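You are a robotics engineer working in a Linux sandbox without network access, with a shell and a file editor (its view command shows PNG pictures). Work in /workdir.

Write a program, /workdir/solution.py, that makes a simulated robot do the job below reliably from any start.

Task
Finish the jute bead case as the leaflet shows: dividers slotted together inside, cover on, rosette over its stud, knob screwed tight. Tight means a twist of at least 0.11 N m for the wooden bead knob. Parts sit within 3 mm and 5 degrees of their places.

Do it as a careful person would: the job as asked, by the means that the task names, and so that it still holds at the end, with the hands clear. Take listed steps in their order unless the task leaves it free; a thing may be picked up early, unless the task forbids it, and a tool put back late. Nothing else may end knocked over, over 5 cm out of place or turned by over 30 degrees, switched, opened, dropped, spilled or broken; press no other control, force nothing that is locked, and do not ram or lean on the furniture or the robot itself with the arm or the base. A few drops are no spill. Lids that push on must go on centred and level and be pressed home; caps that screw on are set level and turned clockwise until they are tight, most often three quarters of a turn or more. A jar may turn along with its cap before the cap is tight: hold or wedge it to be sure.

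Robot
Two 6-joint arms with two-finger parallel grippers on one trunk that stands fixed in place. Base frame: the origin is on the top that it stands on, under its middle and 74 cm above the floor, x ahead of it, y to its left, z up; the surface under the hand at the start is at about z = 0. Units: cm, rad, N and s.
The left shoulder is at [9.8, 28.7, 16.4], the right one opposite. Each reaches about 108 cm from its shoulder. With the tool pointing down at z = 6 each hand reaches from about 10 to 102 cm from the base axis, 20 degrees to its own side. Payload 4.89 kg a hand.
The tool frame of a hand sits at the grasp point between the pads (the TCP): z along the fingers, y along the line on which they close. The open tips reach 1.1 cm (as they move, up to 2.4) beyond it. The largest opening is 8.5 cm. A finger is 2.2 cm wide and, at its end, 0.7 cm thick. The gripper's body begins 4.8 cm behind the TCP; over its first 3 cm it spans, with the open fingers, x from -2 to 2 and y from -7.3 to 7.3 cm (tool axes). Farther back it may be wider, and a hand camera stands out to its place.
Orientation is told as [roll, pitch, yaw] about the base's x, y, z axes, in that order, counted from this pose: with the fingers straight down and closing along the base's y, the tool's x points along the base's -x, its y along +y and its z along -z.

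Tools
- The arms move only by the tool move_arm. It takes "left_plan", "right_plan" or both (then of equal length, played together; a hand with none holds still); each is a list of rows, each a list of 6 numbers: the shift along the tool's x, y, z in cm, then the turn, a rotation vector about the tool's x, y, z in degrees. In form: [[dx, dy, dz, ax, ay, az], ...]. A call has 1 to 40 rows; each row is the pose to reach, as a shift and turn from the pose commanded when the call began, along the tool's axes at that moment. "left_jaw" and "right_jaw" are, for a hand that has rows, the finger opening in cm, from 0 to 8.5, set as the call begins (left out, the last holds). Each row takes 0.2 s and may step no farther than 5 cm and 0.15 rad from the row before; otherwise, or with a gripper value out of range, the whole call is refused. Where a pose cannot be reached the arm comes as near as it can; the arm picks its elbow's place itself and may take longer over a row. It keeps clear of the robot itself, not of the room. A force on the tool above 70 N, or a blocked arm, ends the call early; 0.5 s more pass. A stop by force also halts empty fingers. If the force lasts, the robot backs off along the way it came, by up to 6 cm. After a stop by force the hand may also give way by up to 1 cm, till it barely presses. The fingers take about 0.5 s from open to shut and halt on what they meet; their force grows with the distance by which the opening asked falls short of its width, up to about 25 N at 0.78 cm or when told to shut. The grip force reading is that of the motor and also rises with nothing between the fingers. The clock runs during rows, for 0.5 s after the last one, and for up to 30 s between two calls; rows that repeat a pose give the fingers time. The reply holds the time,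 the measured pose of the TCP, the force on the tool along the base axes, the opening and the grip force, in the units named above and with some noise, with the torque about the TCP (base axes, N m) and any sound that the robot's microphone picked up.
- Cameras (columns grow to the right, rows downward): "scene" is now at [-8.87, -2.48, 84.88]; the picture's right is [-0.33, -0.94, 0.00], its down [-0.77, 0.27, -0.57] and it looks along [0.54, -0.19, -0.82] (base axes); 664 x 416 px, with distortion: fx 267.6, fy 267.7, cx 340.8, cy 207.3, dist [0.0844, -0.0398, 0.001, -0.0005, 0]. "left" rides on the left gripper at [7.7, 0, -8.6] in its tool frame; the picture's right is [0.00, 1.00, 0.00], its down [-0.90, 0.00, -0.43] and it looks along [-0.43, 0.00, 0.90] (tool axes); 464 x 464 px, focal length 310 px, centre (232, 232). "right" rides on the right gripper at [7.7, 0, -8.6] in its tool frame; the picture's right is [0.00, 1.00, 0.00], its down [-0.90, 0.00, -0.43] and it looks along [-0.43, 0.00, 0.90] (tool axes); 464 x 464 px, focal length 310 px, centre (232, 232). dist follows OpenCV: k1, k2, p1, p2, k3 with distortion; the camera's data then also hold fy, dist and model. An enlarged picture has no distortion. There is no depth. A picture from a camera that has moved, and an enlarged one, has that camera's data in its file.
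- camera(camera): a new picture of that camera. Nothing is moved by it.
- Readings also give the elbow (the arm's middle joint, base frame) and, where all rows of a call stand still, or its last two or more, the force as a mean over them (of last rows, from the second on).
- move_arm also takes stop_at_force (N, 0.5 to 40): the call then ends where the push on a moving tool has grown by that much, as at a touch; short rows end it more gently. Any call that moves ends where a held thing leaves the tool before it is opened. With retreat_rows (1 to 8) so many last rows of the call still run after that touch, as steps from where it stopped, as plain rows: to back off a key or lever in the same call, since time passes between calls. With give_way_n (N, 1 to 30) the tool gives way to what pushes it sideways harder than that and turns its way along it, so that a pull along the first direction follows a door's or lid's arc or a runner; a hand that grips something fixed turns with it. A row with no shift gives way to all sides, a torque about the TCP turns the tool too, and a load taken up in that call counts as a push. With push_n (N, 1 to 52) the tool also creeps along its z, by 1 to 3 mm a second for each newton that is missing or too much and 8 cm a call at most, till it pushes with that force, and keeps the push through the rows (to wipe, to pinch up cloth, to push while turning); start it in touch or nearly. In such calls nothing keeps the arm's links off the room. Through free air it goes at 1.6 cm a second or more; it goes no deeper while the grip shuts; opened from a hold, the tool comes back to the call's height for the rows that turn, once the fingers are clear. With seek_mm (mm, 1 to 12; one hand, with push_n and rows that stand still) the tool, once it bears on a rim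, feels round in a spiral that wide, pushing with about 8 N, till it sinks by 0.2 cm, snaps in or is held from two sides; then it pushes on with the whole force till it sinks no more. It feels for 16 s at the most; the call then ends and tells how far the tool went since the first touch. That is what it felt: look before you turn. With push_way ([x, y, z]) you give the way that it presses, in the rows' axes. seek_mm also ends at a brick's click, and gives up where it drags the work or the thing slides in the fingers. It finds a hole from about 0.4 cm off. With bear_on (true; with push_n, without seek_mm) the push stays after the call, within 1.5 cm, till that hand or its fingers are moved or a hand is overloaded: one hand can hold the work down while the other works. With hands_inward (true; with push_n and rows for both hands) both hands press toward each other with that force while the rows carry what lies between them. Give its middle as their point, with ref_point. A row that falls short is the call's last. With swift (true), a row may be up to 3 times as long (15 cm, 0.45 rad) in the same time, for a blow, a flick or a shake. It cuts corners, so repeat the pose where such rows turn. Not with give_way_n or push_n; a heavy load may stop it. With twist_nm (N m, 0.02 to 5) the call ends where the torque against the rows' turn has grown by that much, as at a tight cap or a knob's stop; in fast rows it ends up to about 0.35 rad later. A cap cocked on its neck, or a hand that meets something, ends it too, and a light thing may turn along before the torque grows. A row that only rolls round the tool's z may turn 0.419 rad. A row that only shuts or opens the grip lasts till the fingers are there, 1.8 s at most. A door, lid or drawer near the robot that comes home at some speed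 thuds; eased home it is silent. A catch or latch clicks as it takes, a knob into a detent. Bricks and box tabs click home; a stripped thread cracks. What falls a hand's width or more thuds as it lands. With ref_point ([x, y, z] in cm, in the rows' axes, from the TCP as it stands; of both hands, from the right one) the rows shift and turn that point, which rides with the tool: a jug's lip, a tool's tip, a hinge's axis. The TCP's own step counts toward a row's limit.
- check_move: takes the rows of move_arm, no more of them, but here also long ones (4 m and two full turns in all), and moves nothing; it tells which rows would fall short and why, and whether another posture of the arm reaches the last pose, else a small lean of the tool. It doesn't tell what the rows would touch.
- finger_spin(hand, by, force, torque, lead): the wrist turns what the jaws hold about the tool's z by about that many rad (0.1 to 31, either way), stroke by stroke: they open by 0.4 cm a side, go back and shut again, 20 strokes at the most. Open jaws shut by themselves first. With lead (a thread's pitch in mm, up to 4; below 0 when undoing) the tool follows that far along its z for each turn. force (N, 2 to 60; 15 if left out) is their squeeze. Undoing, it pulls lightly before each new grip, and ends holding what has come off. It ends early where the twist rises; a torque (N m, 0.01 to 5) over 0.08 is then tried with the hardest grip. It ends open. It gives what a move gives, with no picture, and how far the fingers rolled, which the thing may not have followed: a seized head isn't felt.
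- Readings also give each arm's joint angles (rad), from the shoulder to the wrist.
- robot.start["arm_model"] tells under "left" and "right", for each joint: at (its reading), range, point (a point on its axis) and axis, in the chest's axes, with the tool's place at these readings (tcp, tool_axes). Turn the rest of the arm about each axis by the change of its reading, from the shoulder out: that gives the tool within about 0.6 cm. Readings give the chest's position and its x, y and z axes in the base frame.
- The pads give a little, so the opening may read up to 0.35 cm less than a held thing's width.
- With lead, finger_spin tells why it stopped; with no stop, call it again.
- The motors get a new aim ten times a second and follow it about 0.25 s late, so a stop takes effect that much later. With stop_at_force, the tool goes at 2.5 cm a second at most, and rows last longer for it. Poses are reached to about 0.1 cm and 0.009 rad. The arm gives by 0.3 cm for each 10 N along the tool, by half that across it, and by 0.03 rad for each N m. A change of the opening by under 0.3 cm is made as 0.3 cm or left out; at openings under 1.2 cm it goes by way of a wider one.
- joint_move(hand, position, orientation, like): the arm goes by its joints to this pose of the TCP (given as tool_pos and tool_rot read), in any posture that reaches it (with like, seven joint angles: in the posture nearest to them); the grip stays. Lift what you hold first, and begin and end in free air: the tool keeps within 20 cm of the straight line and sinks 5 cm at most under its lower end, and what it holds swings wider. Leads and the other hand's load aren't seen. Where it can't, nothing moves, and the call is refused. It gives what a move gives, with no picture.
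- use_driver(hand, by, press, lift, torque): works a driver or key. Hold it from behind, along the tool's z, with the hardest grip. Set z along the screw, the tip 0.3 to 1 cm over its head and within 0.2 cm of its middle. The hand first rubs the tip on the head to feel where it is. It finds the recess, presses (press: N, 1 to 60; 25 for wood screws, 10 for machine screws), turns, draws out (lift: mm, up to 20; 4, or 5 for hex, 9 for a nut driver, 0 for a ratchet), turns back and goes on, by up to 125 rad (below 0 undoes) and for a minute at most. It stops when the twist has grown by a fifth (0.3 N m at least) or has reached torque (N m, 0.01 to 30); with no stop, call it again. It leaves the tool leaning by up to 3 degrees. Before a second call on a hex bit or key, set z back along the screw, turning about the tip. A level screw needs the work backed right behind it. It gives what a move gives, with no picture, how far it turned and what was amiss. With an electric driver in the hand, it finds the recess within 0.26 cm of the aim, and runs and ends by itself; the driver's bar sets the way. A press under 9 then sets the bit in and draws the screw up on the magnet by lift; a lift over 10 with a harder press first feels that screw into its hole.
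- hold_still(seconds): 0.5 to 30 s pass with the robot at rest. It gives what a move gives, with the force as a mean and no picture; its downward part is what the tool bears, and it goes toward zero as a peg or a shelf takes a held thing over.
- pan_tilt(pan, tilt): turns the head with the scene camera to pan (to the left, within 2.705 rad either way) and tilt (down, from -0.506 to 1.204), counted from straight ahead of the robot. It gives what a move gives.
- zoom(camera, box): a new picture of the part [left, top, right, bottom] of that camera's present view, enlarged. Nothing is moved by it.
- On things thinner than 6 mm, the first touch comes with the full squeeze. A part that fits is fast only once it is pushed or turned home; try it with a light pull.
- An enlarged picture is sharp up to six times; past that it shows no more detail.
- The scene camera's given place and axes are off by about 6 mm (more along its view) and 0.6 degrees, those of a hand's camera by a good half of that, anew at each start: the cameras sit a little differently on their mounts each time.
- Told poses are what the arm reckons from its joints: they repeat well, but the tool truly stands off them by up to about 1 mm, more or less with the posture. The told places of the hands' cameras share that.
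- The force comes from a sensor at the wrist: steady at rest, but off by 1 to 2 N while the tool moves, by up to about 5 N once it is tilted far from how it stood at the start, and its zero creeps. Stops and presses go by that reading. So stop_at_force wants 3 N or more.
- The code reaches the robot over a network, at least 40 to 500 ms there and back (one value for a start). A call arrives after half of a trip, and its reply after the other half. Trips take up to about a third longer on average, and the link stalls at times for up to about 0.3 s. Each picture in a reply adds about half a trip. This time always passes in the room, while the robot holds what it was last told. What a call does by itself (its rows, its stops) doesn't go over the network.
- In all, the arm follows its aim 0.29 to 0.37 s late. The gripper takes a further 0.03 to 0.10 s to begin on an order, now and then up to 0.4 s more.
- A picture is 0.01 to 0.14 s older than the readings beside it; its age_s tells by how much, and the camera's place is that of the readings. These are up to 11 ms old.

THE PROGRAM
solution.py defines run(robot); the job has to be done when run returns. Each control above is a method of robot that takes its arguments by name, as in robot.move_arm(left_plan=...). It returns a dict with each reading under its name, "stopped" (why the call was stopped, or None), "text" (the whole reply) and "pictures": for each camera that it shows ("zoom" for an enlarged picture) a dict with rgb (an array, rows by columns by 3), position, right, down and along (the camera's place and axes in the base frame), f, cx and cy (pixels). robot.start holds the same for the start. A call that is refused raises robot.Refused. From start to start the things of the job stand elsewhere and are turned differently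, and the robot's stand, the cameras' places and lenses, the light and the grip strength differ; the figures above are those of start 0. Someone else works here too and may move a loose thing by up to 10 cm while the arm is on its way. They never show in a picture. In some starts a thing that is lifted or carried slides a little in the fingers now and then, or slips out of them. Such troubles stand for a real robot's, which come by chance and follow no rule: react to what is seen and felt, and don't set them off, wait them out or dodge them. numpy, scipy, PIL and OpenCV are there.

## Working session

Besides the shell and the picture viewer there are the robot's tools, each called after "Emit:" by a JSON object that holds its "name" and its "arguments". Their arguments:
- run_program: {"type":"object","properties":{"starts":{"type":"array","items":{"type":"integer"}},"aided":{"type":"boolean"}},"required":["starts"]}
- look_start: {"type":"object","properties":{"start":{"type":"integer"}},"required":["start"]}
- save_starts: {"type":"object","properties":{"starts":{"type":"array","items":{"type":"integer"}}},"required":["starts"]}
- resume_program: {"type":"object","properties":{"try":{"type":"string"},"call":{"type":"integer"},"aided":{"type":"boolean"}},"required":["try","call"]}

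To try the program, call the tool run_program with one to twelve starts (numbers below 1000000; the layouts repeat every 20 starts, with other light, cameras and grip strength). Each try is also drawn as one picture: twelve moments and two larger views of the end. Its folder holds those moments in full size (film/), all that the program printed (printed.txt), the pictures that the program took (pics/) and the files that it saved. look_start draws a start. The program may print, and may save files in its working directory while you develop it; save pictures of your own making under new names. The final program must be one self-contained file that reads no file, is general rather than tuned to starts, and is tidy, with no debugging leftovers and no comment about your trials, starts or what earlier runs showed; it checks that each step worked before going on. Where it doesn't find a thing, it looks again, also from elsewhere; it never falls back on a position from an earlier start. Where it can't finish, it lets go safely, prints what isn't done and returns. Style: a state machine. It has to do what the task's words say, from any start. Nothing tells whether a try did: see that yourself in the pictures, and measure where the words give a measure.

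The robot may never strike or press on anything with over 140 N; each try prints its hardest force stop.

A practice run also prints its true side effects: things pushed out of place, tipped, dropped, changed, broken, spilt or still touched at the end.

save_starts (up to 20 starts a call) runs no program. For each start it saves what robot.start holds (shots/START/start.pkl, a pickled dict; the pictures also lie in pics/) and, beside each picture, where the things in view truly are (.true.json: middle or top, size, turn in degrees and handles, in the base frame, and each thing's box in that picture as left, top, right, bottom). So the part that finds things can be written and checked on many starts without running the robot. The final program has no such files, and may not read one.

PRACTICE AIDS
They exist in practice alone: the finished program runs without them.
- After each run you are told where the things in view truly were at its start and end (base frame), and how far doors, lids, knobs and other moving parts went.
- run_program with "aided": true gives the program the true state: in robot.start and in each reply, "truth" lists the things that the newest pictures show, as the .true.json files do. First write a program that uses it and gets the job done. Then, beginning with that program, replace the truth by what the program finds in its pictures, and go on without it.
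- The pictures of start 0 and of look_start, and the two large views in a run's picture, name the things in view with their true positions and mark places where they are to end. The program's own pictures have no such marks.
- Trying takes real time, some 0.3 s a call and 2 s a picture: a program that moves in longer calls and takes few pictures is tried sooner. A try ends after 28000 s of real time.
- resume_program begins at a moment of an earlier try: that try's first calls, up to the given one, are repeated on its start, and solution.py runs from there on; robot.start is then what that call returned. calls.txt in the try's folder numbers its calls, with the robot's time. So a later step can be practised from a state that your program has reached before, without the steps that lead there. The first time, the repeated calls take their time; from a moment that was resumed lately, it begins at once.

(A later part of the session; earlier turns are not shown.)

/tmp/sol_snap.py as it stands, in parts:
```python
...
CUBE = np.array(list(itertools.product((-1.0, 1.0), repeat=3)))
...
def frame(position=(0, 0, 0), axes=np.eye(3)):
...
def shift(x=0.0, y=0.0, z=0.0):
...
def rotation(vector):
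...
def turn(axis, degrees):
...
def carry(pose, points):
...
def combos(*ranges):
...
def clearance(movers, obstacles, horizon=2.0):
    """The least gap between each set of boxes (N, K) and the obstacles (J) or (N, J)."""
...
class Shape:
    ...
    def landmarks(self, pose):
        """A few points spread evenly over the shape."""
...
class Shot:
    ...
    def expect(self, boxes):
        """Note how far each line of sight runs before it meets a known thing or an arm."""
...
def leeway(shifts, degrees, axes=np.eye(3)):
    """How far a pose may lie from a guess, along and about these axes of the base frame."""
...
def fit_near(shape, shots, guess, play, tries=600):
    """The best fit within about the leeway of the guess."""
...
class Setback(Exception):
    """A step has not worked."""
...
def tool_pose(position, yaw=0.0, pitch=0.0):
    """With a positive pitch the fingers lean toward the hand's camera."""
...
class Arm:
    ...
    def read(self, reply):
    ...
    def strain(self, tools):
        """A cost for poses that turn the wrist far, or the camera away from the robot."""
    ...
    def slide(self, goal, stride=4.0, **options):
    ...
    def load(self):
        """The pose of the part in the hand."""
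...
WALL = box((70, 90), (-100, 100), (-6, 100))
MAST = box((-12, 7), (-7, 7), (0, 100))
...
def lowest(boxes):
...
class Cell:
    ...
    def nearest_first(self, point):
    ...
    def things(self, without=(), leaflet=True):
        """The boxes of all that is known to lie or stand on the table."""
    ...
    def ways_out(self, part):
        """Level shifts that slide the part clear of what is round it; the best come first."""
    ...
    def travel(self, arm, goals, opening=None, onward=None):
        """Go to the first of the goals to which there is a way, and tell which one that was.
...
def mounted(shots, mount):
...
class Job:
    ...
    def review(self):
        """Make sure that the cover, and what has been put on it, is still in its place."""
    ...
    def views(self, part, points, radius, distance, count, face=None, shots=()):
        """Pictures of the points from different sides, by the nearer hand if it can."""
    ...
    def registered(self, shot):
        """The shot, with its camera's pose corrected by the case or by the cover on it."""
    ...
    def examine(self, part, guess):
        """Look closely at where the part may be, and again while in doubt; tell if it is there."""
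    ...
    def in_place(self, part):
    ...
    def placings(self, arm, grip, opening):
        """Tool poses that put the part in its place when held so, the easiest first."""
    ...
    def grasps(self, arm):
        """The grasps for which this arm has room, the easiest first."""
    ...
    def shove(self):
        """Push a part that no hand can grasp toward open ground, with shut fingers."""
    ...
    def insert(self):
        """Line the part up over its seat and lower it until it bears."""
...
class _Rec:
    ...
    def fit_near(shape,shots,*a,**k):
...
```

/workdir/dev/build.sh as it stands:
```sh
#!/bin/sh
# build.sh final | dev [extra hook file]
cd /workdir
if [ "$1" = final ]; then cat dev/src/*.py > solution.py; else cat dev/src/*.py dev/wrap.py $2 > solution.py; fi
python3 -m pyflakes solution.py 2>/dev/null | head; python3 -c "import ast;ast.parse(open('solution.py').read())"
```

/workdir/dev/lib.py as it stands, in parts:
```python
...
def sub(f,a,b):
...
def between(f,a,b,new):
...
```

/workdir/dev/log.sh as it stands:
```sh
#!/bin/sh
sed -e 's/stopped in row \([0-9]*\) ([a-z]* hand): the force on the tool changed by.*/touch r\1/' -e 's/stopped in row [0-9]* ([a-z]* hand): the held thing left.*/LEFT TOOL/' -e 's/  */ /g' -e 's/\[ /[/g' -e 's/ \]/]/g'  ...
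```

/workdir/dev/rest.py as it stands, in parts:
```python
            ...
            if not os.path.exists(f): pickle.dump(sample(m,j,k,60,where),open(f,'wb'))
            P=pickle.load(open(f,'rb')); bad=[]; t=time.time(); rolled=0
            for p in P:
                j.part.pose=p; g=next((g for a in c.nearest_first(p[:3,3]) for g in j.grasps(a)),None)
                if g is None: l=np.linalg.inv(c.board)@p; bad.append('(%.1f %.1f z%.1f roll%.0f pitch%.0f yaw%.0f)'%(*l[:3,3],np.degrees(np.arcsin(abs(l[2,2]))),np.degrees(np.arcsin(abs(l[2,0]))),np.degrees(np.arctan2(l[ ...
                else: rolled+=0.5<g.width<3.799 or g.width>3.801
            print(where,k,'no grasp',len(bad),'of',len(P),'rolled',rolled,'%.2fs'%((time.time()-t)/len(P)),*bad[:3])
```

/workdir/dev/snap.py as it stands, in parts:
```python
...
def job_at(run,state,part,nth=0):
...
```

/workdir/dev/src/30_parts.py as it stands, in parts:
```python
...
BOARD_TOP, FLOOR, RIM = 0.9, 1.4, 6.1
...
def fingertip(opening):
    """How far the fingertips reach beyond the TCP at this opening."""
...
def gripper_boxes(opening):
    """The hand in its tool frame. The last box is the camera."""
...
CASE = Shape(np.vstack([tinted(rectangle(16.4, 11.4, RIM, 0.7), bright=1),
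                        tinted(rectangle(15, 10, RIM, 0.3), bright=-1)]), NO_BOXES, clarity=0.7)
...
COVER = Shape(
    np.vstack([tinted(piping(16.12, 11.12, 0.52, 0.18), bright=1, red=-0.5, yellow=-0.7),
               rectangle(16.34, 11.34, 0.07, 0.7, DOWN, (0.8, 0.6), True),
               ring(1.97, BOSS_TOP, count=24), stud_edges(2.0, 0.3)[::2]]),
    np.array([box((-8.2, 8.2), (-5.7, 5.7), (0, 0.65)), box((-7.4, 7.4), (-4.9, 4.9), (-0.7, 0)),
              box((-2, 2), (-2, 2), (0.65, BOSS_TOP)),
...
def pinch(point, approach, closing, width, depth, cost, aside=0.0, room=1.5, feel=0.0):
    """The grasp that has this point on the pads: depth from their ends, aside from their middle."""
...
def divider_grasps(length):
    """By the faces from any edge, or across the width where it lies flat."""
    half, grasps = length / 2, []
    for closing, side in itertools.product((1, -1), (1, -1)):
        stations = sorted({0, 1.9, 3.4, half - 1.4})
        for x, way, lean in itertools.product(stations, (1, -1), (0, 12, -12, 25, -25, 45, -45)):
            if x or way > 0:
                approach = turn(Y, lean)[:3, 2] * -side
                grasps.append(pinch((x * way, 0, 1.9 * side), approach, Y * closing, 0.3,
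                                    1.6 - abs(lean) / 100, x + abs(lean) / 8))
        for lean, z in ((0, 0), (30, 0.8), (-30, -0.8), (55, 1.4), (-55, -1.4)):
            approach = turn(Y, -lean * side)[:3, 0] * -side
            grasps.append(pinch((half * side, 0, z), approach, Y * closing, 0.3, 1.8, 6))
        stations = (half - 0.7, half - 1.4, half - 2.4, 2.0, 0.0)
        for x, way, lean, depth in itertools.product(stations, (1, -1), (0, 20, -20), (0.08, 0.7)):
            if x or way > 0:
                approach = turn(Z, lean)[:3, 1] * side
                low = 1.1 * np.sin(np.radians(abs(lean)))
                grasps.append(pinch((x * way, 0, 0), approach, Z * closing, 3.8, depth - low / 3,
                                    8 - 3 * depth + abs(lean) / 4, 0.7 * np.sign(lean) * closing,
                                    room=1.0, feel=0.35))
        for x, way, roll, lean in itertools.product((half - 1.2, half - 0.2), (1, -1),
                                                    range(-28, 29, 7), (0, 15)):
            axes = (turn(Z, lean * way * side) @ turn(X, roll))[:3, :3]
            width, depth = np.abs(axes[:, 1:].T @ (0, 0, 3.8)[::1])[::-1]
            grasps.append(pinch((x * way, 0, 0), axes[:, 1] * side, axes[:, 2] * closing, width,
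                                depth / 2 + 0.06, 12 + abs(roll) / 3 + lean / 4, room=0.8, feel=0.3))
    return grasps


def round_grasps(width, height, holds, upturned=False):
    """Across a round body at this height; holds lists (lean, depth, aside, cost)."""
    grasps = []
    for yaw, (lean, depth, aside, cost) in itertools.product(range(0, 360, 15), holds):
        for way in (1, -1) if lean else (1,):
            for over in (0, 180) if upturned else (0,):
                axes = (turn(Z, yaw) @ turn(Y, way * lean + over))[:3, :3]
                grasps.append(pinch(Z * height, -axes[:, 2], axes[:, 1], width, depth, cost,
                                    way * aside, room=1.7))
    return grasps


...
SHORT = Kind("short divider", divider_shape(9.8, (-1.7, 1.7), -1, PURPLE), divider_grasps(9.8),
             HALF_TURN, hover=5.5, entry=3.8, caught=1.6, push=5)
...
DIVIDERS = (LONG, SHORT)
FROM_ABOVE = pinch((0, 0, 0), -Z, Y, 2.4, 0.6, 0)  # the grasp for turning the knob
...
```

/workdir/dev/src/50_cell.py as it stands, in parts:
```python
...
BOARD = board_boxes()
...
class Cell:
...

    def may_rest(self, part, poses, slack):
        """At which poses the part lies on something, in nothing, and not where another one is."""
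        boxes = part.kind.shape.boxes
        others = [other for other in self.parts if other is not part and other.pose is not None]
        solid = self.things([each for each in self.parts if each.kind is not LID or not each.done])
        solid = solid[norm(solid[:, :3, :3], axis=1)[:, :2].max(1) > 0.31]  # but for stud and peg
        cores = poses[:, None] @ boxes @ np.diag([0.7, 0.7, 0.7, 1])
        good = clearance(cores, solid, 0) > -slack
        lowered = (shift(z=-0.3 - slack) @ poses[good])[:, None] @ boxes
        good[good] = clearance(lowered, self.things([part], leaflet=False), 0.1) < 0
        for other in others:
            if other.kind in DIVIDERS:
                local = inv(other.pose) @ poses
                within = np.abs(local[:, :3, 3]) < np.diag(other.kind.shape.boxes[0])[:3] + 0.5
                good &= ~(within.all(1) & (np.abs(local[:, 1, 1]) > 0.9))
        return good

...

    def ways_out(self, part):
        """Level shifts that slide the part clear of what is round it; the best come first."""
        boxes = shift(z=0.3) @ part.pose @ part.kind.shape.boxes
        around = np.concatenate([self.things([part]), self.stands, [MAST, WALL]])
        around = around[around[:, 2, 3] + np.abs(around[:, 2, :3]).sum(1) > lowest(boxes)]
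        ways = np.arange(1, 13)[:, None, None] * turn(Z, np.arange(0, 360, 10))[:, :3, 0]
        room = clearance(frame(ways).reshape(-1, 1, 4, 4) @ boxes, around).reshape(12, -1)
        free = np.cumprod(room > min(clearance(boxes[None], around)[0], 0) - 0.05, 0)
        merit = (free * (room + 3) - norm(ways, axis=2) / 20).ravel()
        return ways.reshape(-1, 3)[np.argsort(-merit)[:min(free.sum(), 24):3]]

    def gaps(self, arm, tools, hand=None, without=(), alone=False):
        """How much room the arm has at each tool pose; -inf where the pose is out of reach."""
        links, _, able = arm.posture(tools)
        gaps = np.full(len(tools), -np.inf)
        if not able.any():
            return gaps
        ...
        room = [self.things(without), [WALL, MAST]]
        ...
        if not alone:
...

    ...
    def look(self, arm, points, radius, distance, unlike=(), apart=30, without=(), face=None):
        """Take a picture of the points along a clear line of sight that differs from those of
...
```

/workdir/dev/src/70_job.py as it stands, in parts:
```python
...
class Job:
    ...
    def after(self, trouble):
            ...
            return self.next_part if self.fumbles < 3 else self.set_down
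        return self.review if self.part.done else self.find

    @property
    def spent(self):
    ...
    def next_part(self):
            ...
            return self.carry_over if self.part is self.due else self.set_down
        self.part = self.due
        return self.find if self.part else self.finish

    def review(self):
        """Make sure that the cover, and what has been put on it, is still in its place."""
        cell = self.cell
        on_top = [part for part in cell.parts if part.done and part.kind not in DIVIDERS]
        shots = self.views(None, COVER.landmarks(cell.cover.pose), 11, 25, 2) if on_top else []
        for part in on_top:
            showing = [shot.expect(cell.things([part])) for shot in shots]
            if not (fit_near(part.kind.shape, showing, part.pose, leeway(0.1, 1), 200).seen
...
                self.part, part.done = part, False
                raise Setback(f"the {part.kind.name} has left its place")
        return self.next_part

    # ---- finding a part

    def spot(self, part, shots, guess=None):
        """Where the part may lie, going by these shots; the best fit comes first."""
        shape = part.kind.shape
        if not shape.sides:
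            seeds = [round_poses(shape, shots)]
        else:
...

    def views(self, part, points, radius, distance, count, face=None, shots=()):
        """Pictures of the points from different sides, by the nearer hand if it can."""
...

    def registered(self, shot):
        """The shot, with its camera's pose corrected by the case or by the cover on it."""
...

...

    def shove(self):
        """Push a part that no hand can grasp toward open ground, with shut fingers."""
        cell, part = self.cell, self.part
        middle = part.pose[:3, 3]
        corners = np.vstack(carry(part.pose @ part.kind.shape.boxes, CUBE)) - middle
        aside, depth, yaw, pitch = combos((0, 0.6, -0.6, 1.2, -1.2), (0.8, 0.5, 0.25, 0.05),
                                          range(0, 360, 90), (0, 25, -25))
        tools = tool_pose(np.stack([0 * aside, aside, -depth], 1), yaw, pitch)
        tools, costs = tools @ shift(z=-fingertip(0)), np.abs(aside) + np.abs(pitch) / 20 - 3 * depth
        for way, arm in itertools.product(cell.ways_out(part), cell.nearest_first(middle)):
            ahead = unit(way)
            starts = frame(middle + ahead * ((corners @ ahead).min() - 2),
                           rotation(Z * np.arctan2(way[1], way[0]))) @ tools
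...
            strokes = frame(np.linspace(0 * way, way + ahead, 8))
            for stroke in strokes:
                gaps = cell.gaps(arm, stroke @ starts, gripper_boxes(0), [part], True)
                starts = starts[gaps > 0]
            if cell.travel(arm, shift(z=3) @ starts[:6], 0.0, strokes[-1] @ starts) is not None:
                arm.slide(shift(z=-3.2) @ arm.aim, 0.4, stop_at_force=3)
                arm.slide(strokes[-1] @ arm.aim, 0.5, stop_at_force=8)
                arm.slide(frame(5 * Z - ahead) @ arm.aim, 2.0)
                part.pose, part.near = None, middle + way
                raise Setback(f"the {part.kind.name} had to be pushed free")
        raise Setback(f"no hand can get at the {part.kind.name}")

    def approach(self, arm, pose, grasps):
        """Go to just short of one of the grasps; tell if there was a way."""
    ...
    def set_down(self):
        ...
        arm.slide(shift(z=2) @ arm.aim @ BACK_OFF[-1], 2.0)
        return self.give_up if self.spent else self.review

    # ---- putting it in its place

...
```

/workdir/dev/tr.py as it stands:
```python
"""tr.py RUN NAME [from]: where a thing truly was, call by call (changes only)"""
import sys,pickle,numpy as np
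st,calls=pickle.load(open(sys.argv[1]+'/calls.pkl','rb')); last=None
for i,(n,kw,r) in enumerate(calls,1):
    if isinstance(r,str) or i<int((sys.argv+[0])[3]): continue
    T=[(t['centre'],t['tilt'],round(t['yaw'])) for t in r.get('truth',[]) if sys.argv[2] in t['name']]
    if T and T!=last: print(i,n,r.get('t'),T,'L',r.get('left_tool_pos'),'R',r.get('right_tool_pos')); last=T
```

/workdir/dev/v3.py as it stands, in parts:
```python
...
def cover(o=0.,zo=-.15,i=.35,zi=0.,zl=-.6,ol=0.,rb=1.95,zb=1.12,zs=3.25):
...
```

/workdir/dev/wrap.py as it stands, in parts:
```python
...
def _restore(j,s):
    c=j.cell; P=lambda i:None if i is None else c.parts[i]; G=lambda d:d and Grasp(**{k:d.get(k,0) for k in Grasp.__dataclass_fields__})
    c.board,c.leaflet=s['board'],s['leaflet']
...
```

```bash
cd /workdir && cat > /tmp/e.py <<'E'
import sys; sys.path.insert(0,'dev')
from lib import sub,between
between('30','        for x, way, roll, lean in itertools','def round_grasps','''        for x, way, roll in itertools.product((half - 1.2, half - 0.2), (1, -1), range(-28, 29, 7)):
            _, approach, across = turn(X, roll)[:3, :3].T
            grasps.append(pinch((x * way, 0, 0), approach * side, across * closing, 3.8 * across[2],
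                                1.9 * abs(across[1]) + 0.06, 12 + abs(roll) / 3, room=0.9, feel=0.3))
    return grasps


''')
between('50','    def ways_out(self','    def gaps(self','''    def ways_out(self, part):
        """Level directions in which the part can slide toward open ground; the best come first."""
        boxes = shift(z=0.3) @ part.pose @ part.kind.shape.boxes
        around = np.concatenate([self.things([part]), self.stands, [MAST, WALL]])
        around = around[around[:, 2, 3] + np.abs(around[:, 2, :3]).sum(1) > lowest(boxes)]
        ways, lengths = turn(Z, np.arange(0, 360, 5))[:, :3, 0], np.arange(1, 13)[:, None]
        shifts = frame(lengths[..., None] * ways).reshape(-1, 1, 4, 4)
        room = clearance(shifts @ boxes, around).reshape(len(lengths), -1)
        free = np.cumprod(room > min(clearance(boxes[None], around)[0], 0) - 0.05, 0)
        merit = (free * (room + 3 - lengths / 20)).max(0) + free[:3].sum(0)
        return ways[np.argsort(-merit)[:free[0].sum()]][:24:2]

''')
between('70','    def shove(self','    def approach(','''    def shove(self):
        """Push a part that no hand can grasp a little toward open ground, with shut fingers."""
        cell, part = self.cell, self.part
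        middle = part.pose[:3, 3]
        corners = np.vstack(carry(part.pose @ part.kind.shape.boxes, CUBE)) - middle
        aside, depth, yaw, pitch = combos((0, 0.6, -0.6, 1.2, -1.2), (0.8, 0.5, 0.25, 0.05),
                                          range(0, 360, 90), (0, 25, -25))
        tips = tool_pose(np.stack([0 * aside, aside, -depth], 1), yaw, pitch)
        costs = np.abs(aside) + np.abs(pitch) / 20 - 3 * depth
        for way, arm in itertools.product(cell.ways_out(part), cell.nearest_first(middle)):
            behind = frame(middle + way * ((corners @ way).min() - 1.6),
                           rotation(Z * np.arctan2(way[1], way[0])))
            starts = behind @ tips @ shift(z=-fingertip(0))
            starts = starts[np.argsort(costs + arm.strain(starts))]
            for stroke in frame(np.linspace(0 * way, 3 * way, 4)):
                gaps = cell.gaps(arm, stroke @ starts, gripper_boxes(0), [part], True)
                starts = starts[gaps > 0]
            if cell.travel(arm, shift(z=3) @ starts[:6], 0.0, stroke @ starts) is not None:
                arm.slide(shift(z=-3.2) @ arm.aim, 0.4, stop_at_force=3)
                arm.slide(stroke @ arm.aim, 0.2, stop_at_force=3)
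                arm.slide(frame(5 * Z - way) @ arm.aim, 2.0)
                part.pose, part.near = None, middle
                self.relocate()
                raise Setback(f"the {part.kind.name} had to be pushed free")
        raise Setback(f"no hand can get at the {part.kind.name}")

''')
sub('70','''    # ---- finding a part
''','''    def relocate(self):
        """See if the board has slid, and take what lies on it along."""
        cell = self.cell
        shape, pose = (COVER, cell.cover.pose) if cell.cover.done else (CASE, cell.board)
        shots = mounted(self.views(None, shape.landmarks(pose), 13, 26, 2))
        fit = fit_near(shape, shots, pose, leeway((1, 1, 0.03), (0.05, 0.05, 3)), 2000)
        if fit.seen and fit.support > 0.8:
            moved = fit.pose @ inv(pose)
            for part in cell.parts:
                if part.pose is not None and part.pose[2, 3] > BOARD_TOP + 0.3:
                    part.pose = moved @ part.pose
            cell.board = moved @ cell.board

    # ---- finding a part
''')
E
python3 /tmp/e.py; cat >> dev/rest.py <<'E'
E
python3 - <<'E'
import re
s=open('/workdir/dev/rest.py').read()
s=s.replace("                if g is None: l=","""                if g is None:
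                    w=c.ways_out(j.part); j.part.pose=m.frame(2.3*w[0])@p if len(w) else p
                    g2=next((g for a in c.nearest_first(p[:3,3]) for g in j.grasps(a)),None); shoved+=g2 is not None
                    if g2 is not None: continue
                if g is None: l=""").replace("rolled=0","rolled=shoved=0").replace("'rolled',rolled,","'rolled',rolled,'shoved',shoved,")
open('/workdir/dev/rest.py','w').write(s)
E
timeout 570 python3 dev/rest.py
```

```text
rack 0 no grasp 2 of 60 rolled 9 shoved 9 0.13s (12.5 0.2 z2.0 roll27 pitch1 yaw88) (15.6 -1.4 z1.7 roll19 pitch0 yaw88)
rack 1 no grasp 0 of 60 rolled 13 shoved 0 0.03s
rack 2 no grasp 0 of 60 rolled 8 shoved 16 0.14s
rack 4 no grasp 0 of 60 rolled 15 shoved 1 0.04s
way 0 no grasp 0 of 60 rolled 1 shoved 0 0.01s
way 1 no grasp 0 of 60 rolled 0 shoved 0 0.01s
way 2 no grasp 0 of 60 rolled 0 shoved 1 0.02s
way 4 no grasp 0 of 60 rolled 1 shoved 3 0.03s
```

```bash
cd /workdir && cat > /tmp/e.py <<'E'
import sys; sys.path.insert(0,'dev')
from lib import sub,between
between('70','    def review(self):','    # ---- finding a part','''    def review(self):
        """Follow the board if it has slid, and make sure that what is on top is still there."""
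        cell = self.cell
        shape, pose = (COVER, cell.cover.pose) if cell.cover.done else (CASE, cell.board)
        shots = cell.views(shape.landmarks(pose), 12, 25, 2, [cell.cover])
        fit = fit_near(shape, shots, pose, leeway((1, 1, 0.03), (0.05, 0.05, 3)), 2000)
        if fit.support > 0.8 and norm(shape.landmarks(fit.pose) - shape.landmarks(pose)) > 0.7:
            cell.slide_board(fit.pose @ inv(pose))
        shots = [self.registered(shot) for shot in shots]
        for part in cell.parts:
            if part.done and part.kind not in DIVIDERS:
                showing = [shot.expect(cell.things([part])) for shot in shots]
                if not (fit_near(part.kind.shape, showing, part.pose, leeway(0.1, 1), 200).seen
                        or self.examine(part, part.pose) and self.in_place(part)):
                    self.part, part.done = part, False
                    raise Setback(f"the {part.kind.name} has left its place")
        return self.next_part

''')
between('70','    def views(self','    def registered(','''    def views(self, part, points, radius, distance, count, face=None, earlier=()):
        """The earlier shots and enough new ones, registered."""
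        eyes = [shot.eye for shot in earlier]
        shots = self.cell.views(points, radius, distance, count - len(eyes), [part], face, eyes)
        return [*earlier, *map(self.registered, shots)]

''')
sub('70','''                part.pose, part.near = None, middle
                self.relocate()
                raise Setback(f"the {part.kind.name} had to be pushed free")
''','''                part.pose, part.near = None, middle
                self.setbacks[part] += 1
                return self.review
''')
sub('70','''        return self.give_up if self.spent else self.review

    # ---- putting''','''        return self.review

    # ---- putting''')
sub('70','''        self.part = self.due
        return self.find if self.part else self.finish
''','''        self.part = self.due
        return self.finish if self.spent or not self.part else self.find
''')
sub('50','''    def may_rest(self''','''    def slide_board(self, motion):
        """Note that the board has moved, and all that lies on it."""
        for part in self.parts:
            if part.pose is not None and (np.abs(inv(BOARD[0]) @ inv(self.board) @ part.pose)[:2, 3] < 1).all():
                part.pose = motion @ part.pose
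        self.board = motion @ self.board

    def may_rest(self''')
open('dev/src/50_cell.py','a').write('''
    def views(self, points, radius, distance, count, without=(), face=None, unlike=()):
        """Pictures of the points from different sides, by the nearer hand if it can."""
        shots = []
        for arm in self.nearest_first(np.mean(points, 0)):
            while len(shots) < count and not arm.part:
                eyes = [*unlike, *(shot.eye for shot in shots)]
                shot = self.look(arm, points, radius, distance, eyes, 45, without, face)
                if not shot:
                    break
                shots.append(shot)
        return shots
''')
E
python3 /tmp/e.py; tail -22 dev/src/50_cell.py | head -8; python3 dev/resume.py runs/026_start36 reach 4 1
```

```text
        leeway_of_other = np.concatenate(shift(z=[-6, 3] if other.part else [0])[:, None] @ other.body())
        for batch in np.array_split(order, 8):
            goals = tools[batch[self.gaps(arm, tools[batch]) > 1.5]]
            goals = goals[clearance(goals[:, None] @ arm.hand_boxes(), leeway_of_other, 4) > 3]
            if not len(goals):
                continue
            if np.allclose(goals[0], arm.aim) or self.travel(arm, goals[:24:4]) is not None:
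                return self.shoot(arm, middle, radius, without)
resume runs/026_start36 call 227 (offset 0 )
```

Emit:
{"name": "resume_program", "arguments": {"try": "runs/026_start36", "call": 227, "aided": true}}

```text
start 36: the program ran to its end; ended at 676 s after 153 calls; force stops 0; side effects: none; picture: runs/029_start36/film.png
truly, at the start (base frame, cm): long card divider middle [32.5, 4.0, 2.8], turned 0.0 degrees; long card divider middle [32.5, 9.5, 2.8], turned 0.0 degrees; short card divider middle [32.5, 15.0, 2.8], turned 0.0 degrees; short card divider middle [32.5, 20.5, 2.8], turned 0.0 degrees; short card divider middle [32.5, 26.0, 2.8], turned 0.0 degrees; bead case cover middle [34.1, -25.7, 3.2], turned -178.0 degrees; wooden bead knob middle [38.1, -42.1, 1.9], turned 92.0 degrees; bead case leaflet middle [58.8, -15.7, 13.3], turned -90.0 degrees; jute bead case middle [32.5, -9.5, 3.5], turned -90.0 degrees; project board middle [32.5, -9.5, 1.4], turned -90.0 degrees
truly, at the end (base frame, cm): long card divider middle [34.1, -10.2, 3.3], turned -90.0 degrees; long card divider middle [30.7, -10.2, 3.3], turned -90.0 degrees; short card divider middle [32.4, -14.0, 3.3], turned 0.0 degrees; short card divider middle [32.4, -10.2, 3.3], turned 0.0 degrees; short card divider middle [32.8, 22.9, 1.7], turned -8.0 degrees; bead case cover middle [34.0, -26.5, 3.2], turned -178.0 degrees; pierced rosette middle [24.7, -45.6, 1.4], turned 87.0 degrees; wooden bead knob middle [38.0, -42.9, 1.9], turned 92.0 degrees; bead case leaflet middle [58.8, -15.7, 13.3], turned -90.0 degrees; jute bead case middle [32.4, -10.3, 3.5], turned -90.0 degrees; project board middle [32.4, -10.3, 1.4], turned -90.0 degrees
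setbacks 8 | Not done: short divider, cover, rosette, knob.
```

```bash
cd /workdir && W=180 dev/log.sh runs/029_start36 | head -22; python3 dev/tr.py runs/029_start36 "short" 2>&1 | sed 's/(\[32..., -1[34]..., 3.3\], [0-9]*, [-0-9]*), //' | cut -c1-150 | head -12;  python3 dev/tr.py runs/029_start36 "board" 2>&1 | cut -c1-100 | head -8; python3 - <<'E'
import pickle
st,calls=pickle.load(open('/workdir/runs/029_start36/calls.pkl','rb'))
for i,(n,k,r) in enumerate(calls[:12]):
    if n=='move_arm': print(i+1,r['t'],r['left_tool_pos'],r['left_tool_rot'],r['left_wrist_force'],r['left_gripper_width'],k.get('left_jaw'),r['stopped'])
E
```

```text
[reach] [close]  #3 f0 close short x1 sup 0.92 st 0.00 [44]/[69] sc 30 [32.49 24.02 1.68] tilt 110.9 yaw -179.2 ERR [-0.01 -0.08 -0.02] T 112 yaw 0
 #5 left [37.18, 24.11, 3.09] F [-0.4, -0.7, 0.8] w 4.45 touch r11
 #7 left [37.18, 24.1, 7.64] F [-0.2, -0.6, -0.3] w 2.53 LEFT TOOL
Setback: the short divider slipped out of the left hand
[note_drop] [search]  #18 f1 spot [75, 47, 44, 29, 15, 14] short x3 sup 0.85 st 0.00 [37 46 27]/[70 71 44] sc 75 [32.56 23.89 1.67] tilt 108.7 yaw 179.3 ERR [-0.04 -0.01 -0.03] T 1
 #24 f2 spot [58] short x2 sup 0.92 st 0.00 [41 49]/[66 74] sc 59 [32.6 23.82 1.73] tilt 110.5 yaw 179.6 ERR [-0. -0.08 0.03] T 111 yaw -1
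[reach] [close]  #27 f3 close short x1 sup 1.14 st 0.00 [56]/[70] sc 41 [32.54 23.85 1.74] tilt 110.5 yaw 179.5 ERR [-0.06 -0.05 0.04] T 111 yaw -1
 #29 left [37.27, 23.69, 3.36] F [-0.8, -0.7, 0.2] w 4.64 touch r11
 #30 left [37.36, 23.62, 3.95] F [-1.8, 2.0, 7.1] w 2.53 LEFT TOOL
Setback: the fingers did not get hold of the short divider
[find]  #38 f4 spot [51, 51] short x2 sup 0.92 st 0.00 [51 27]/[70 51] sc 52 [32.51 23.37 1.57] tilt 107.1 yaw -179.9 ERR [0.01 -0.03 -0.03] T 108 yaw 0
[reach] [shove]  #41 left [26.06, 23.36, 3.27] F [-0.5, -0.2, -0.3] w 0.0 touch r10
 #42 left [26.56, 23.38, 3.28] F [-0.5, -0.6, -0.1] w 0.0 touch r5
[review]  #47 f5 review jute x2 sup 0.90 st 0.00 [76 74]/[120 118] sc 99 [32.5 -9.39 3.48] tilt 0.0 yaw 89.9 ERR [-0. 0.01 -0.02] T 0 yaw -90
[find] [search]  #56 f6 spot [94, 69, 48, 42, 31, 30] short x3 sup 0.98 st 0.00 [43 40 47]/[66 60 64] sc 94 [32.74 23.32 1.61] tilt 104.9 yaw -179.7 ERR [-0.06 0.02 0.11] T 105 yaw
 #62 f7 spot [62] short x2 sup 0.96 st 0.00 [52 39]/[71 66] sc 62 [32.75 23.34 1.64] tilt 102.1 yaw -179.5 ERR [-0.05 0.04 0.14] T 105 yaw 0
[reach] [close]  #65 f8 close short x1 sup 1.03 st 0.00 [38]/[52] sc 27 [32.69 23.27 1.63] tilt 102.1 yaw -179.5 ERR [-0.11 -0.03 0.13] T 105 yaw 0
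 #67 left [37.49, 22.9, 3.59] F [-0.5, -1.5, 0.2] w 4.67 touch r11
 #68 left [37.55, 23.1, 4.02] F [-2.1, 8.4, 12.6] w 2.75 LEFT TOOL
Setback: the fingers did not get hold of the short divider
[find]  #76 f9 spot [60, 59, 33, 21] short x2 sup 1.08 st 0.00 [45 40]/[63 50] sc 61 [32.76 23.26 1.63] tilt 107.9 yaw 178.7 ERR [-0.04 -0.04 0.03] T 108 yaw -2
[reach] [close]  #79 f10 close short x1 sup 1.15 st 0.00 [38]/[47] sc 29 [32.75 23.26 1.64] tilt 107.9 yaw 178.6 ERR [-0.05 -0.04 0.04] T 108 yaw -2
1 check_move None [([32.5, -13.2, 3.3], 1, 0), ([32.5, -9.4, 3.3], 0, 0), ([32.5, 24.1, 1.7], 112, 0)] L None R None
5 move_arm 423.6 [([32.5, -13.2, 3.3], 1, 0), ([32.5, -9.4, 3.3], 0, 0), ([32.5, 24.0, 1.7], 112, 0)] L [37.18, 24.11, 3.09] R [42.01, -25.08, 15.29]
6 move_arm 425.5 [([32.5, -13.2, 3.3], 1, 0), ([32.5, -9.4, 3.3], 0, 0), ([32.6, 23.9, 2.0], 123, 0)] L [37.28, 24.21, 3.69] R [42.0, -25.08, 15.3]
7 move_arm 426.8 [([32.5, -13.2, 3.3], 1, 0), ([32.5, -9.4, 3.3], 0, 0), ([32.6, 23.9, 1.7], 111, -1)] L [37.18, 24.1, 7.64] R [42.01, -25.08, 15.29]
30 move_arm 464.4 [([32.5, -13.2, 3.3], 1, 0), ([32.5, -9.4, 3.3], 0, 0), ([32.6, 23.4, 1.7], 113, -1)] L [37.36, 23.62, 3.95] R [42.01, -25.08, 15.29
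31 move_arm 466.2 [([32.5, -13.2, 3.3], 1, 0), ([32.5, -9.4, 3.3], 0, 0), ([32.5, 23.4, 1.6], 108, 0)] L [37.32, 23.57, 3.7] R [42.01, -25.08, 15.29]
42 move_arm 484.8 [([32.5, -13.2, 3.3], 1, 0), ([32.5, -9.4, 3.3], 0, 0), ([32.8, 23.3, 1.5], 105, 0)] L [26.56, 23.38, 3.28] R [42.01, -25.08, 15.29]
67 move_arm 526.9 [([32.5, -13.2, 3.3], 1, 0), ([32.5, -9.4, 3.3], 0, 0), ([32.8, 23.3, 1.5], 106, 0)] L [37.49, 22.9, 3.59] R [31.41, -18.04, 21.2]
68 move_arm 530.1 [([32.5, -13.3, 3.3], 1, 0), ([32.5, -9.5, 3.3], 0, 0), ([32.8, 23.3, 1.7], 111, -2)] L [37.55, 23.1, 4.02] R [31.41, -18.04, 21.2]
69 move_arm 531.9 [([32.5, -13.3, 3.3], 1, 0), ([32.5, -9.5, 3.3], 0, 0), ([32.8, 23.3, 1.6], 108, -2)] L [37.5, 22.97, 3.77] R [31.41, -18.04, 21.2]
82 move_arm 553.9 [([32.5, -13.4, 3.3], 1, 0), ([32.5, -9.6, 3.3], 0, 0), ([32.8, 23.2, 1.7], 112, -3)] L [37.51, 23.1, 4.12] R [31.41, -18.04, 21.2]
83 move_arm 556.1 [([32.5, -13.4, 3.3], 1, 0), ([32.5, -9.6, 3.3], 0, 0), ([32.8, 23.2, 1.6], 110, -3)] L [37.5, 23.0, 3.99] R [31.41, -18.04, 21.2]
1 check_move None [([32.5, -9.4, 1.4], 0, -90)] L None R None
68 move_arm 530.1 [([32.5, -9.5, 1.4], 0, -90)] L [37.55, 23.1, 4.02] R [31.41, -18.04, 21.2]
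82 move_arm 553.9 [([32.5, -9.7, 1.4], 0, -90)] L [37.51, 23.1, 4.12] R [31.41, -18.04, 21.2]
96 move_arm 576.5 [([32.5, -9.8, 1.4], 0, -90)] L [37.53, 22.93, 3.76] R [31.41, -18.04, 21.2]
97 move_arm 577.6 [([32.5, -9.9, 1.4], 0, -90)] L [37.4, 22.78, 6.63] R [31.42, -18.04, 21.19]
122 move_arm 620.0 [([32.4, -10.1, 1.4], 0, -90)] L [37.52, 22.62, 4.03] R [31.41, -18.04, 21.2]
147 move_arm 664.8 [([32.4, -10.3, 1.4], 0, -90)] L [37.53, 22.36, 4.18] R [31.41, -18.04, 21.2]
2 418.6 [37.13, 24.05, 8.27] [0.004, -0.008, 0.017] [-0.3, -0.6, -0.4] 4.45 4.447605620689367 None
4 420.4 [37.17, 24.13, 6.24] [0.004, -0.008, 0.017] [-0.6, -0.6, 0.0] 4.45 4.447605620689367 None
5 423.6 [37.18, 24.11, 3.09] [-0.005, -0.007, 0.017] [-0.4, -0.7, 0.8] 4.45 None stopped in row 11 (left hand): the force on the tool changed by as much as was asked; the commanded pose now lies on the row's line, as far along as the tool got
6 425.5 [37.28, 24.21, 3.69] [-0.007, -0.005, 0.014] [-2.7, 4.7, 18.0] 2.69 2.547605620689367 None
7 426.8 [37.18, 24.1, 7.64] [-0.011, -0.009, 0.014] [-0.2, -0.6, -0.3] 2.53 None stopped in row 4 (left hand): the held thing left the tool; the commanded pose is now the measured one
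8 428.6 [37.17, 24.11, 7.63] [-0.009, -0.007, 0.015] [-0.4, -0.5, -0.4] 4.4 4.447605620689367 None
9 430.0 [37.11, 24.13, 13.63] [-0.009, -0.005, 0.016] [-0.4, -0.8, -0.3] 8.51 8.5 None
11 432.8 [36.82, 24.04, 24.22] [0.0, -0.002, 0.003] [-0.4, -0.8, -0.3] 8.51 None None
```

```bash
cd /workdir && cat > /tmp/e.py <<'E'
import sys; sys.path.insert(0,'dev')
from lib import sub,between
sub('70','''        arm.slide(goal @ shift(z=grasp.feel), 0.35, stop_at_force=4)
        reached = (inv(arm.tool) @ goal)[2, 3] < 0.4
        if reached:
''','''        touched = not arm.slide(goal @ shift(z=grasp.feel), 0.35, stop_at_force=4)
        reached = (inv(arm.tool) @ goal)[2, 3] < 0.4
        if reached:
            if touched and grasp.feel:
                arm.slide(shift(z=-0.4) @ arm.aim)
''')
E
python3 /tmp/e.py; cat > /tmp/hook_stop.py <<'E'
def _onstate(j,nm):
    if nm in('release','note_drop') or sum(j.setbacks.values())>1: return lambda: None
E
python3 dev/resume.py runs/026_start36 reach 4 1 /tmp/hook_stop.py
cat > dev/moves.py <<'E'
"""moves.py RUN SIDE NAME FROM TO"""
import pickle,sys
run,h,name,a,b=sys.argv[1:6]
st,calls=pickle.load(open(run+'/calls.pkl','rb'))
for i,(n,k,r) in list(enumerate(calls))[int(a)-1:int(b)]:
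    if n=='move_arm':
        T=[t for t in r.get('truth',[]) if name in t['name']]; p=r[h+'_tool_pos']
        t=min(T,key=lambda t:sum((x-y)**2 for x,y in zip(t['centre'],p))) if T else None
        print(i+1,p,r[h+'_wrist_force'],r[h+'_gripper_width'],(r['stopped'] or '')[26:50],t and (t['centre'],t['tilt'],round(t['yaw'])))
E
```

```text
resume runs/026_start36 call 227 (offset 0 )
```

Emit:
{"name": "resume_program", "arguments": {"try": "runs/026_start36", "call": 227, "aided": true}}

```text
start 36: the program ran to its end; ended at 427 s after 7 calls; force stops 0; side effects: none; picture: runs/030_start36/film.png
truly, at the start (base frame, cm): long card divider middle [32.5, 4.0, 2.8], turned 0.0 degrees; long card divider middle [32.5, 9.5, 2.8], turned 0.0 degrees; short card divider middle [32.5, 15.0, 2.8], turned 0.0 degrees; short card divider middle [32.5, 20.5, 2.8], turned 0.0 degrees; short card divider middle [32.5, 26.0, 2.8], turned 0.0 degrees; bead case cover middle [34.1, -25.7, 3.2], turned -178.0 degrees; wooden bead knob middle [38.1, -42.1, 1.9], turned 92.0 degrees; bead case leaflet middle [58.8, -15.7, 13.3], turned -90.0 degrees; jute bead case middle [32.5, -9.5, 3.5], turned -90.0 degrees; project board middle [32.5, -9.5, 1.4], turned -90.0 degrees
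truly, at the end (base frame, cm): long card divider middle [34.2, -9.4, 3.3], turned -90.0 degrees; long card divider middle [30.8, -9.4, 3.3], turned -90.0 degrees; short card divider middle [32.5, -13.2, 3.3], turned 0.0 degrees; short card divider middle [32.5, -9.4, 3.3], turned 0.0 degrees; short card divider middle [32.6, 23.7, 1.7], turned -2.0 degrees; bead case cover middle [34.1, -25.6, 3.2], turned -178.0 degrees; wooden bead knob middle [38.1, -42.0, 1.9], turned 92.0 degrees; bead case leaflet middle [58.8, -15.7, 13.3], turned -90.0 degrees; jute bead case middle [32.5, -9.4, 3.5], turned -90.0 degrees; project board middle [32.5, -9.4, 1.4], turned -90.0 degrees
setbacks 1 | [note_drop] short divider #7 t=426.6 cpu=1
```

```bash
cd /workdir && r=$(ls -d runs/03*_start36 | tail -1); W=180 dev/log.sh $r | head -22; python3 dev/moves.py $r left short 1 20
```

```text
[reach] [close]  #3 f0 close short x1 sup 0.92 st 0.00 [44]/[69] sc 30 [32.53 24.03 1.68] tilt 110.9 yaw -179.2 ERR [0.03 -0.07 -0.02] T 112 yaw 0
 #5 left [37.18, 24.09, 3.09] F [-0.7, -0.5, 0.8] w 4.45 touch r11
 #7 left [37.22, 24.06, 6.76] F [-0.5, -0.9, -0.8] w 2.59 LEFT TOOL
Setback: the short divider slipped out of the left hand
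[note_drop] 
2 [37.19, 24.09, 8.26] [-0.4, -0.6, -0.1] 4.45  ([32.5, 24.1, 1.7], 112, 0)
4 [37.16, 24.08, 6.28] [-0.4, -0.4, 0.2] 4.45  ([32.5, 24.1, 1.7], 112, 0)
5 [37.18, 24.09, 3.09] [-0.7, -0.5, 0.8] 4.45 nd): the force on the to ([32.5, 24.0, 1.7], 112, 0)
6 [37.22, 24.09, 3.63] [-4.9, 2.3, 17.3] 2.8  ([32.5, 23.9, 1.9], 119, -1)
7 [37.22, 24.06, 6.76] [-0.5, -0.9, -0.8] 2.59 d): the held thing left  ([32.6, 23.7, 1.7], 109, -2)
```

```bash
cd /workdir && cat > /tmp/e.py <<'E'
import sys; sys.path.insert(0,'dev')
from lib import sub,between
sub('70','''        touched = not arm.slide(goal @ shift(z=grasp.feel), 0.35, stop_at_force=4)
''','''        arm.slide(goal @ shift(z=grasp.feel), 0.35, stop_at_force=4)
''')
sub('70','''            if touched and grasp.feel:
''','''            if grasp.feel:
''')
E
python3 /tmp/e.py; python3 dev/resume.py runs/026_start36 reach 4 1 /tmp/hook_stop.py
```

```text
resume runs/026_start36 call 227 (offset 0 )
```

Emit:
{"name": "resume_program", "arguments": {"try": "runs/026_start36", "call": 227, "aided": true}}

```text
start 36: the program ran to its end; ended at 428 s after 8 calls; force stops 0; side effects: none; picture: runs/031_start36/film.png
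truly, at the start (base frame, cm): long card divider middle [32.5, 4.0, 2.8], turned 0.0 degrees; long card divider middle [32.5, 9.5, 2.8], turned 0.0 degrees; short card divider middle [32.5, 15.0, 2.8], turned 0.0 degrees; short card divider middle [32.5, 20.5, 2.8], turned 0.0 degrees; short card divider middle [32.5, 26.0, 2.8], turned 0.0 degrees; bead case cover middle [34.1, -25.7, 3.2], turned -178.0 degrees; wooden bead knob middle [38.1, -42.1, 1.9], turned 92.0 degrees; bead case leaflet middle [58.8, -15.7, 13.3], turned -90.0 degrees; jute bead case middle [32.5, -9.5, 3.5], turned -90.0 degrees; project board middle [32.5, -9.5, 1.4], turned -90.0 degrees
truly, at the end (base frame, cm): long card divider middle [34.2, -9.4, 3.3], turned -90.0 degrees; long card divider middle [30.8, -9.4, 3.3], turned -90.0 degrees; short card divider middle [32.5, -13.2, 3.3], turned 0.0 degrees; short card divider middle [32.5, -9.4, 3.3], turned 0.0 degrees; short card divider middle [32.6, 23.6, 1.6], turned -3.0 degrees; bead case cover middle [34.1, -25.6, 3.2], turned -178.0 degrees; wooden bead knob middle [38.1, -42.0, 1.9], turned 92.0 degrees; bead case leaflet middle [58.8, -15.7, 13.3], turned -90.0 degrees; jute bead case middle [32.5, -9.4, 3.5], turned -90.0 degrees; project board middle [32.5, -9.4, 1.4], turned -90.0 degrees
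setbacks 1 | [note_drop] short divider #8 t=427.9 cpu=1
```

```bash
cd /workdir && r=$(ls -d runs/03*_start36 | tail -1); W=180 dev/log.sh $r | head -22; python3 dev/moves.py $r left short 1 20
```

```text
[reach] [close]  #3 f0 close short x1 sup 0.89 st 0.00 [43]/[69] sc 28 [32.52 24.03 1.68] tilt 110.9 yaw -179.2 ERR [0.02 -0.07 -0.02] T 112 yaw 0
 #5 left [37.19, 24.14, 3.08] F [-0.3, -0.8, 0.2] w 4.45 touch r11
 #8 left [37.22, 24.09, 6.01] F [-0.5, -0.1, -0.3] w 2.56 LEFT TOOL
Setback: the short divider slipped out of the left hand
[note_drop] 
2 [37.13, 24.05, 8.26] [-0.5, -0.7, 0.0] 4.45  ([32.5, 24.1, 1.7], 112, 0)
4 [37.16, 24.13, 6.26] [-0.6, -0.6, 0.4] 4.45  ([32.5, 24.1, 1.7], 112, 0)
5 [37.19, 24.14, 3.08] [-0.3, -0.8, 0.2] 4.45 nd): the force on the to ([32.5, 24.0, 1.7], 112, 0)
6 [37.19, 24.12, 3.06] [-2.7, -0.7, 11.5] 4.51  ([32.6, 24.0, 1.7], 112, 0)
7 [37.22, 24.12, 3.23] [-3.3, 0.8, 15.3] 3.44  ([32.6, 24.0, 1.7], 113, 0)
8 [37.22, 24.09, 6.01] [-0.5, -0.1, -0.3] 2.56 d): the held thing left  ([32.6, 23.6, 1.6], 111, -3)
```

```bash
cd /workdir && cat > /tmp/e.py <<'E'
import sys; sys.path.insert(0,'dev')
from lib import sub,between
sub('70','''            if grasp.feel:
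                arm.slide(shift(z=-0.4) @ arm.aim)
''','')
between('30','@dataclass\nclass Grasp:','def round_grasps','''@dataclass
class Grasp:
    tool: np.ndarray  # in the part's frame, as the fingers shut
    grip: np.ndarray  # the part in the tool's frame, once it is lifted
    width: float
    opening: float
    closed: float  # the opening asked for to hold the part
    cost: float
    feel: float  # how much deeper the fingers go, unless they touch something


def pinch(point, approach, closing, width, depth, cost, aside=0.0, room=1.5, feel=0.0):
    """The grasp that has this point on the pads: depth from their ends, aside from their middle."""
    across = np.cross(closing, approach)
    position = np.asarray(point, float) + approach * (depth - fingertip(width)) + across * aside
    tool = frame(position, np.stack([across, closing, approach], 1))
    return Grasp(tool, inv(tool), width, width + room, max(width - 1, 0), cost, feel)


def scoop(grasp, degrees):
    """The grasp turned near its fingertips, so that one finger gets under a raised edge."""
    pivot = shift(z=fingertip(grasp.width) - 0.4)
    tool = grasp.tool @ pivot @ turn(X, degrees) @ inv(pivot)
    return replace(grasp, tool=tool, cost=grasp.cost + abs(degrees) / 4)


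def divider_grasps(length):
    """By the faces from any edge or raised corner, or across the width where it lies flat."""
    half, grasps = length / 2, []
    for closing, side, way in itertools.product((1, -1), repeat=3):
        for x, lean in itertools.product({0, 1.9, 3.4, half - 1.4}, (0, 12, -12, 25, -25, 45, -45)):
            if x or way > 0:
                approach = turn(Y, lean)[:3, 2] * -side
                grasps.append(pinch((x * way, 0, 1.9 * side), approach, Y * closing, 0.3,
                                    1.6 - abs(lean) / 100, x + abs(lean) / 8))
        for lean, z in ((0, 0), (30, 0.8), (55, 1.4)):
            approach = turn(Y, -lean * side * way)[:3, 0] * -way
            grasps.append(pinch((half * way, 0, z * side), approach, Y * closing, 0.3, 1.8, 6))
        stations = (half - 0.2, half - 0.7, half - 1.4, half - 2.4, 2.0, 0.0)
        for x, lean, depth in itertools.product(stations, (0, 20, -20), (0.08, 0.7)):
            if (x or way > 0) and (x < half - 0.5 or not lean):
                approach = turn(Z, lean)[:3, 1] * side
                low = 1.1 * np.sin(np.radians(abs(lean)))
                grasps.append(pinch((x * way, 0, 0), approach, Z * closing, 3.8, depth - low / 3,
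                                    8 - 3 * depth + abs(lean) / 4 + (x > half - 0.5) * 3,
                                    0.7 * np.sign(lean) * closing, room=1.0, feel=0.35))
        for inset, lean, depth in itertools.product((1.0, 0.25), (0, 25, 50), (1.0, 0.7)):
            approach = turn(Y, lean * side * way)[:3, 2] * -side
            grasp = pinch(((half - inset) * way, 0, (1.9 - depth) * side), approach, Y * closing,
                          0.3, 0, 20 - 3 * inset - 10 * depth, room=1.1)
            grasps += [scoop(grasp, degrees) for degrees in (15, -15, 25, -25, 35, -35)]
    return grasps


''')
sub('70','if test(arm, inv(grasp.tool), grasp.opening))','if test(arm, grasp.grip, grasp.opening))')
sub('70','self.placings(taker, inv(grasp.tool), grasp.opening)','self.placings(taker, grasp.grip, grasp.opening)')
sub('70','''pose = fit.pose @ frame(grasp.tool[:3, 1] * (aside @ grasp.tool[:3, 1]))''','''pose = fit.pose @ grasp.tool @ shift(y=aside @ grasp.tool[:3, 1]) @ grasp.grip''')
sub('70','arm.tool @ inv(FROM_ABOVE.tool)','arm.tool @ FROM_ABOVE.grip')
sub('40','(self.width + grasp.closed) / 2 - 0.05','(min(self.width, grasp.width) + grasp.closed) / 2 - 0.05')
E
python3 /tmp/e.py; sed -i 's/G=lambda d:d and Grasp(\*\*{k:d.get(k,0)/G=lambda d:d and Grasp(**{k:d.get(k,inv(d["tool"]))/' dev/wrap.py; sed -i 's/rolled+=0.5<g.width<3.799 or g.width>3.801/rolled+=not np.allclose(g.tool@g.grip,np.eye(4))/' dev/rest.py; git -C /workdir status >/dev/null 2>&1; python3 - <<'E'
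import sys; sys.path.insert(0,'dev')
import snap,numpy as np
m,j=snap.job_at('runs/026_start36','reach',4,1)
print(len(m.SHORT.grasps))
for g in m.SHORT.grasps:
    if g.cost==6: print((g.tool@[0,0,m.fingertip(.3)-1.8,1])[:3].round(1),g.tool[:3,2].round(2))
E
timeout 500 python3 dev/rest.py
```

```text
1028
[4.9 0.  0. ] [-1. -0. -0.]
[4.9 0.  0.8] [-0.87 -0.   -0.5 ]
[4.9 0.  1.4] [-0.57 -0.   -0.82]
[-4.9  0.   0. ] [1. 0. 0.]
[-4.9  0.   0.8] [ 0.87  0.   -0.5 ]
[-4.9  0.   1.4] [ 0.57  0.   -0.82]
[4.9 0.  0. ] [-1. -0. -0.]
[ 4.9  0.  -0.8] [-0.87 -0.    0.5 ]
[ 4.9  0.  -1.4] [-0.57 -0.    0.82]
[-4.9  0.   0. ] [1. 0. 0.]
[-4.9  0.  -0.8] [0.87 0.   0.5 ]
[-4.9  0.  -1.4] [0.57 0.   0.82]
[4.9 0.  0. ] [-1. -0. -0.]
[4.9 0.  0.8] [-0.87 -0.   -0.5 ]
[4.9 0.  1.4] [-0.57 -0.   -0.82]
[-4.9  0.   0. ] [1. 0. 0.]
[-4.9  0.   0.8] [ 0.87  0.   -0.5 ]
[-4.9  0.   1.4] [ 0.57  0.   -0.82]
[4.9 0.  0. ] [-1. -0. -0.]
[ 4.9  0.  -0.8] [-0.87 -0.    0.5 ]
[ 4.9  0.  -1.4] [-0.57 -0.    0.82]
[-4.9  0.   0. ] [1. 0. 0.]
[-4.9  0.  -0.8] [0.87 0.   0.5 ]
[-4.9  0.  -1.4] [0.57 0.   0.82]
rack 0 no grasp 2 of 60 rolled 13 shoved 5 0.14s (11.5 -0.1 z1.7 roll19 pitch0 yaw89) (12.2 -0.3 z1.9 roll17 pitch3 yaw82)
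rack 1 no grasp 1 of 60 rolled 12 shoved 0 0.05s (21.9 -0.0 z1.5 roll15 pitch0 yaw90)
rack 2 no grasp 2 of 60 rolled 20 shoved 2 0.13s (26.4 -0.2 z1.8 roll15 pitch3 yaw100) (27.4 -0.5 z1.5 roll15 pitch0 yaw91)
rack 4 no grasp 7 of 60 rolled 9 shoved 0 0.14s (39.6 -0.4 z0.8 roll19 pitch1 yaw88) (33.0 1.4 z1.6 roll16 pitch0 yaw89) (33.1 1.3 z1.6 roll17 pitch0 yaw87)
way 0 no grasp 0 of 60 rolled 1 shoved 0 0.01s
way 1 no grasp 0 of 60 rolled 1 shoved 0 0.01s
way 2 no grasp 0 of 60 rolled 1 shoved 0 0.02s
way 4 no grasp 0 of 60 rolled 2 shoved 2 0.04s
```

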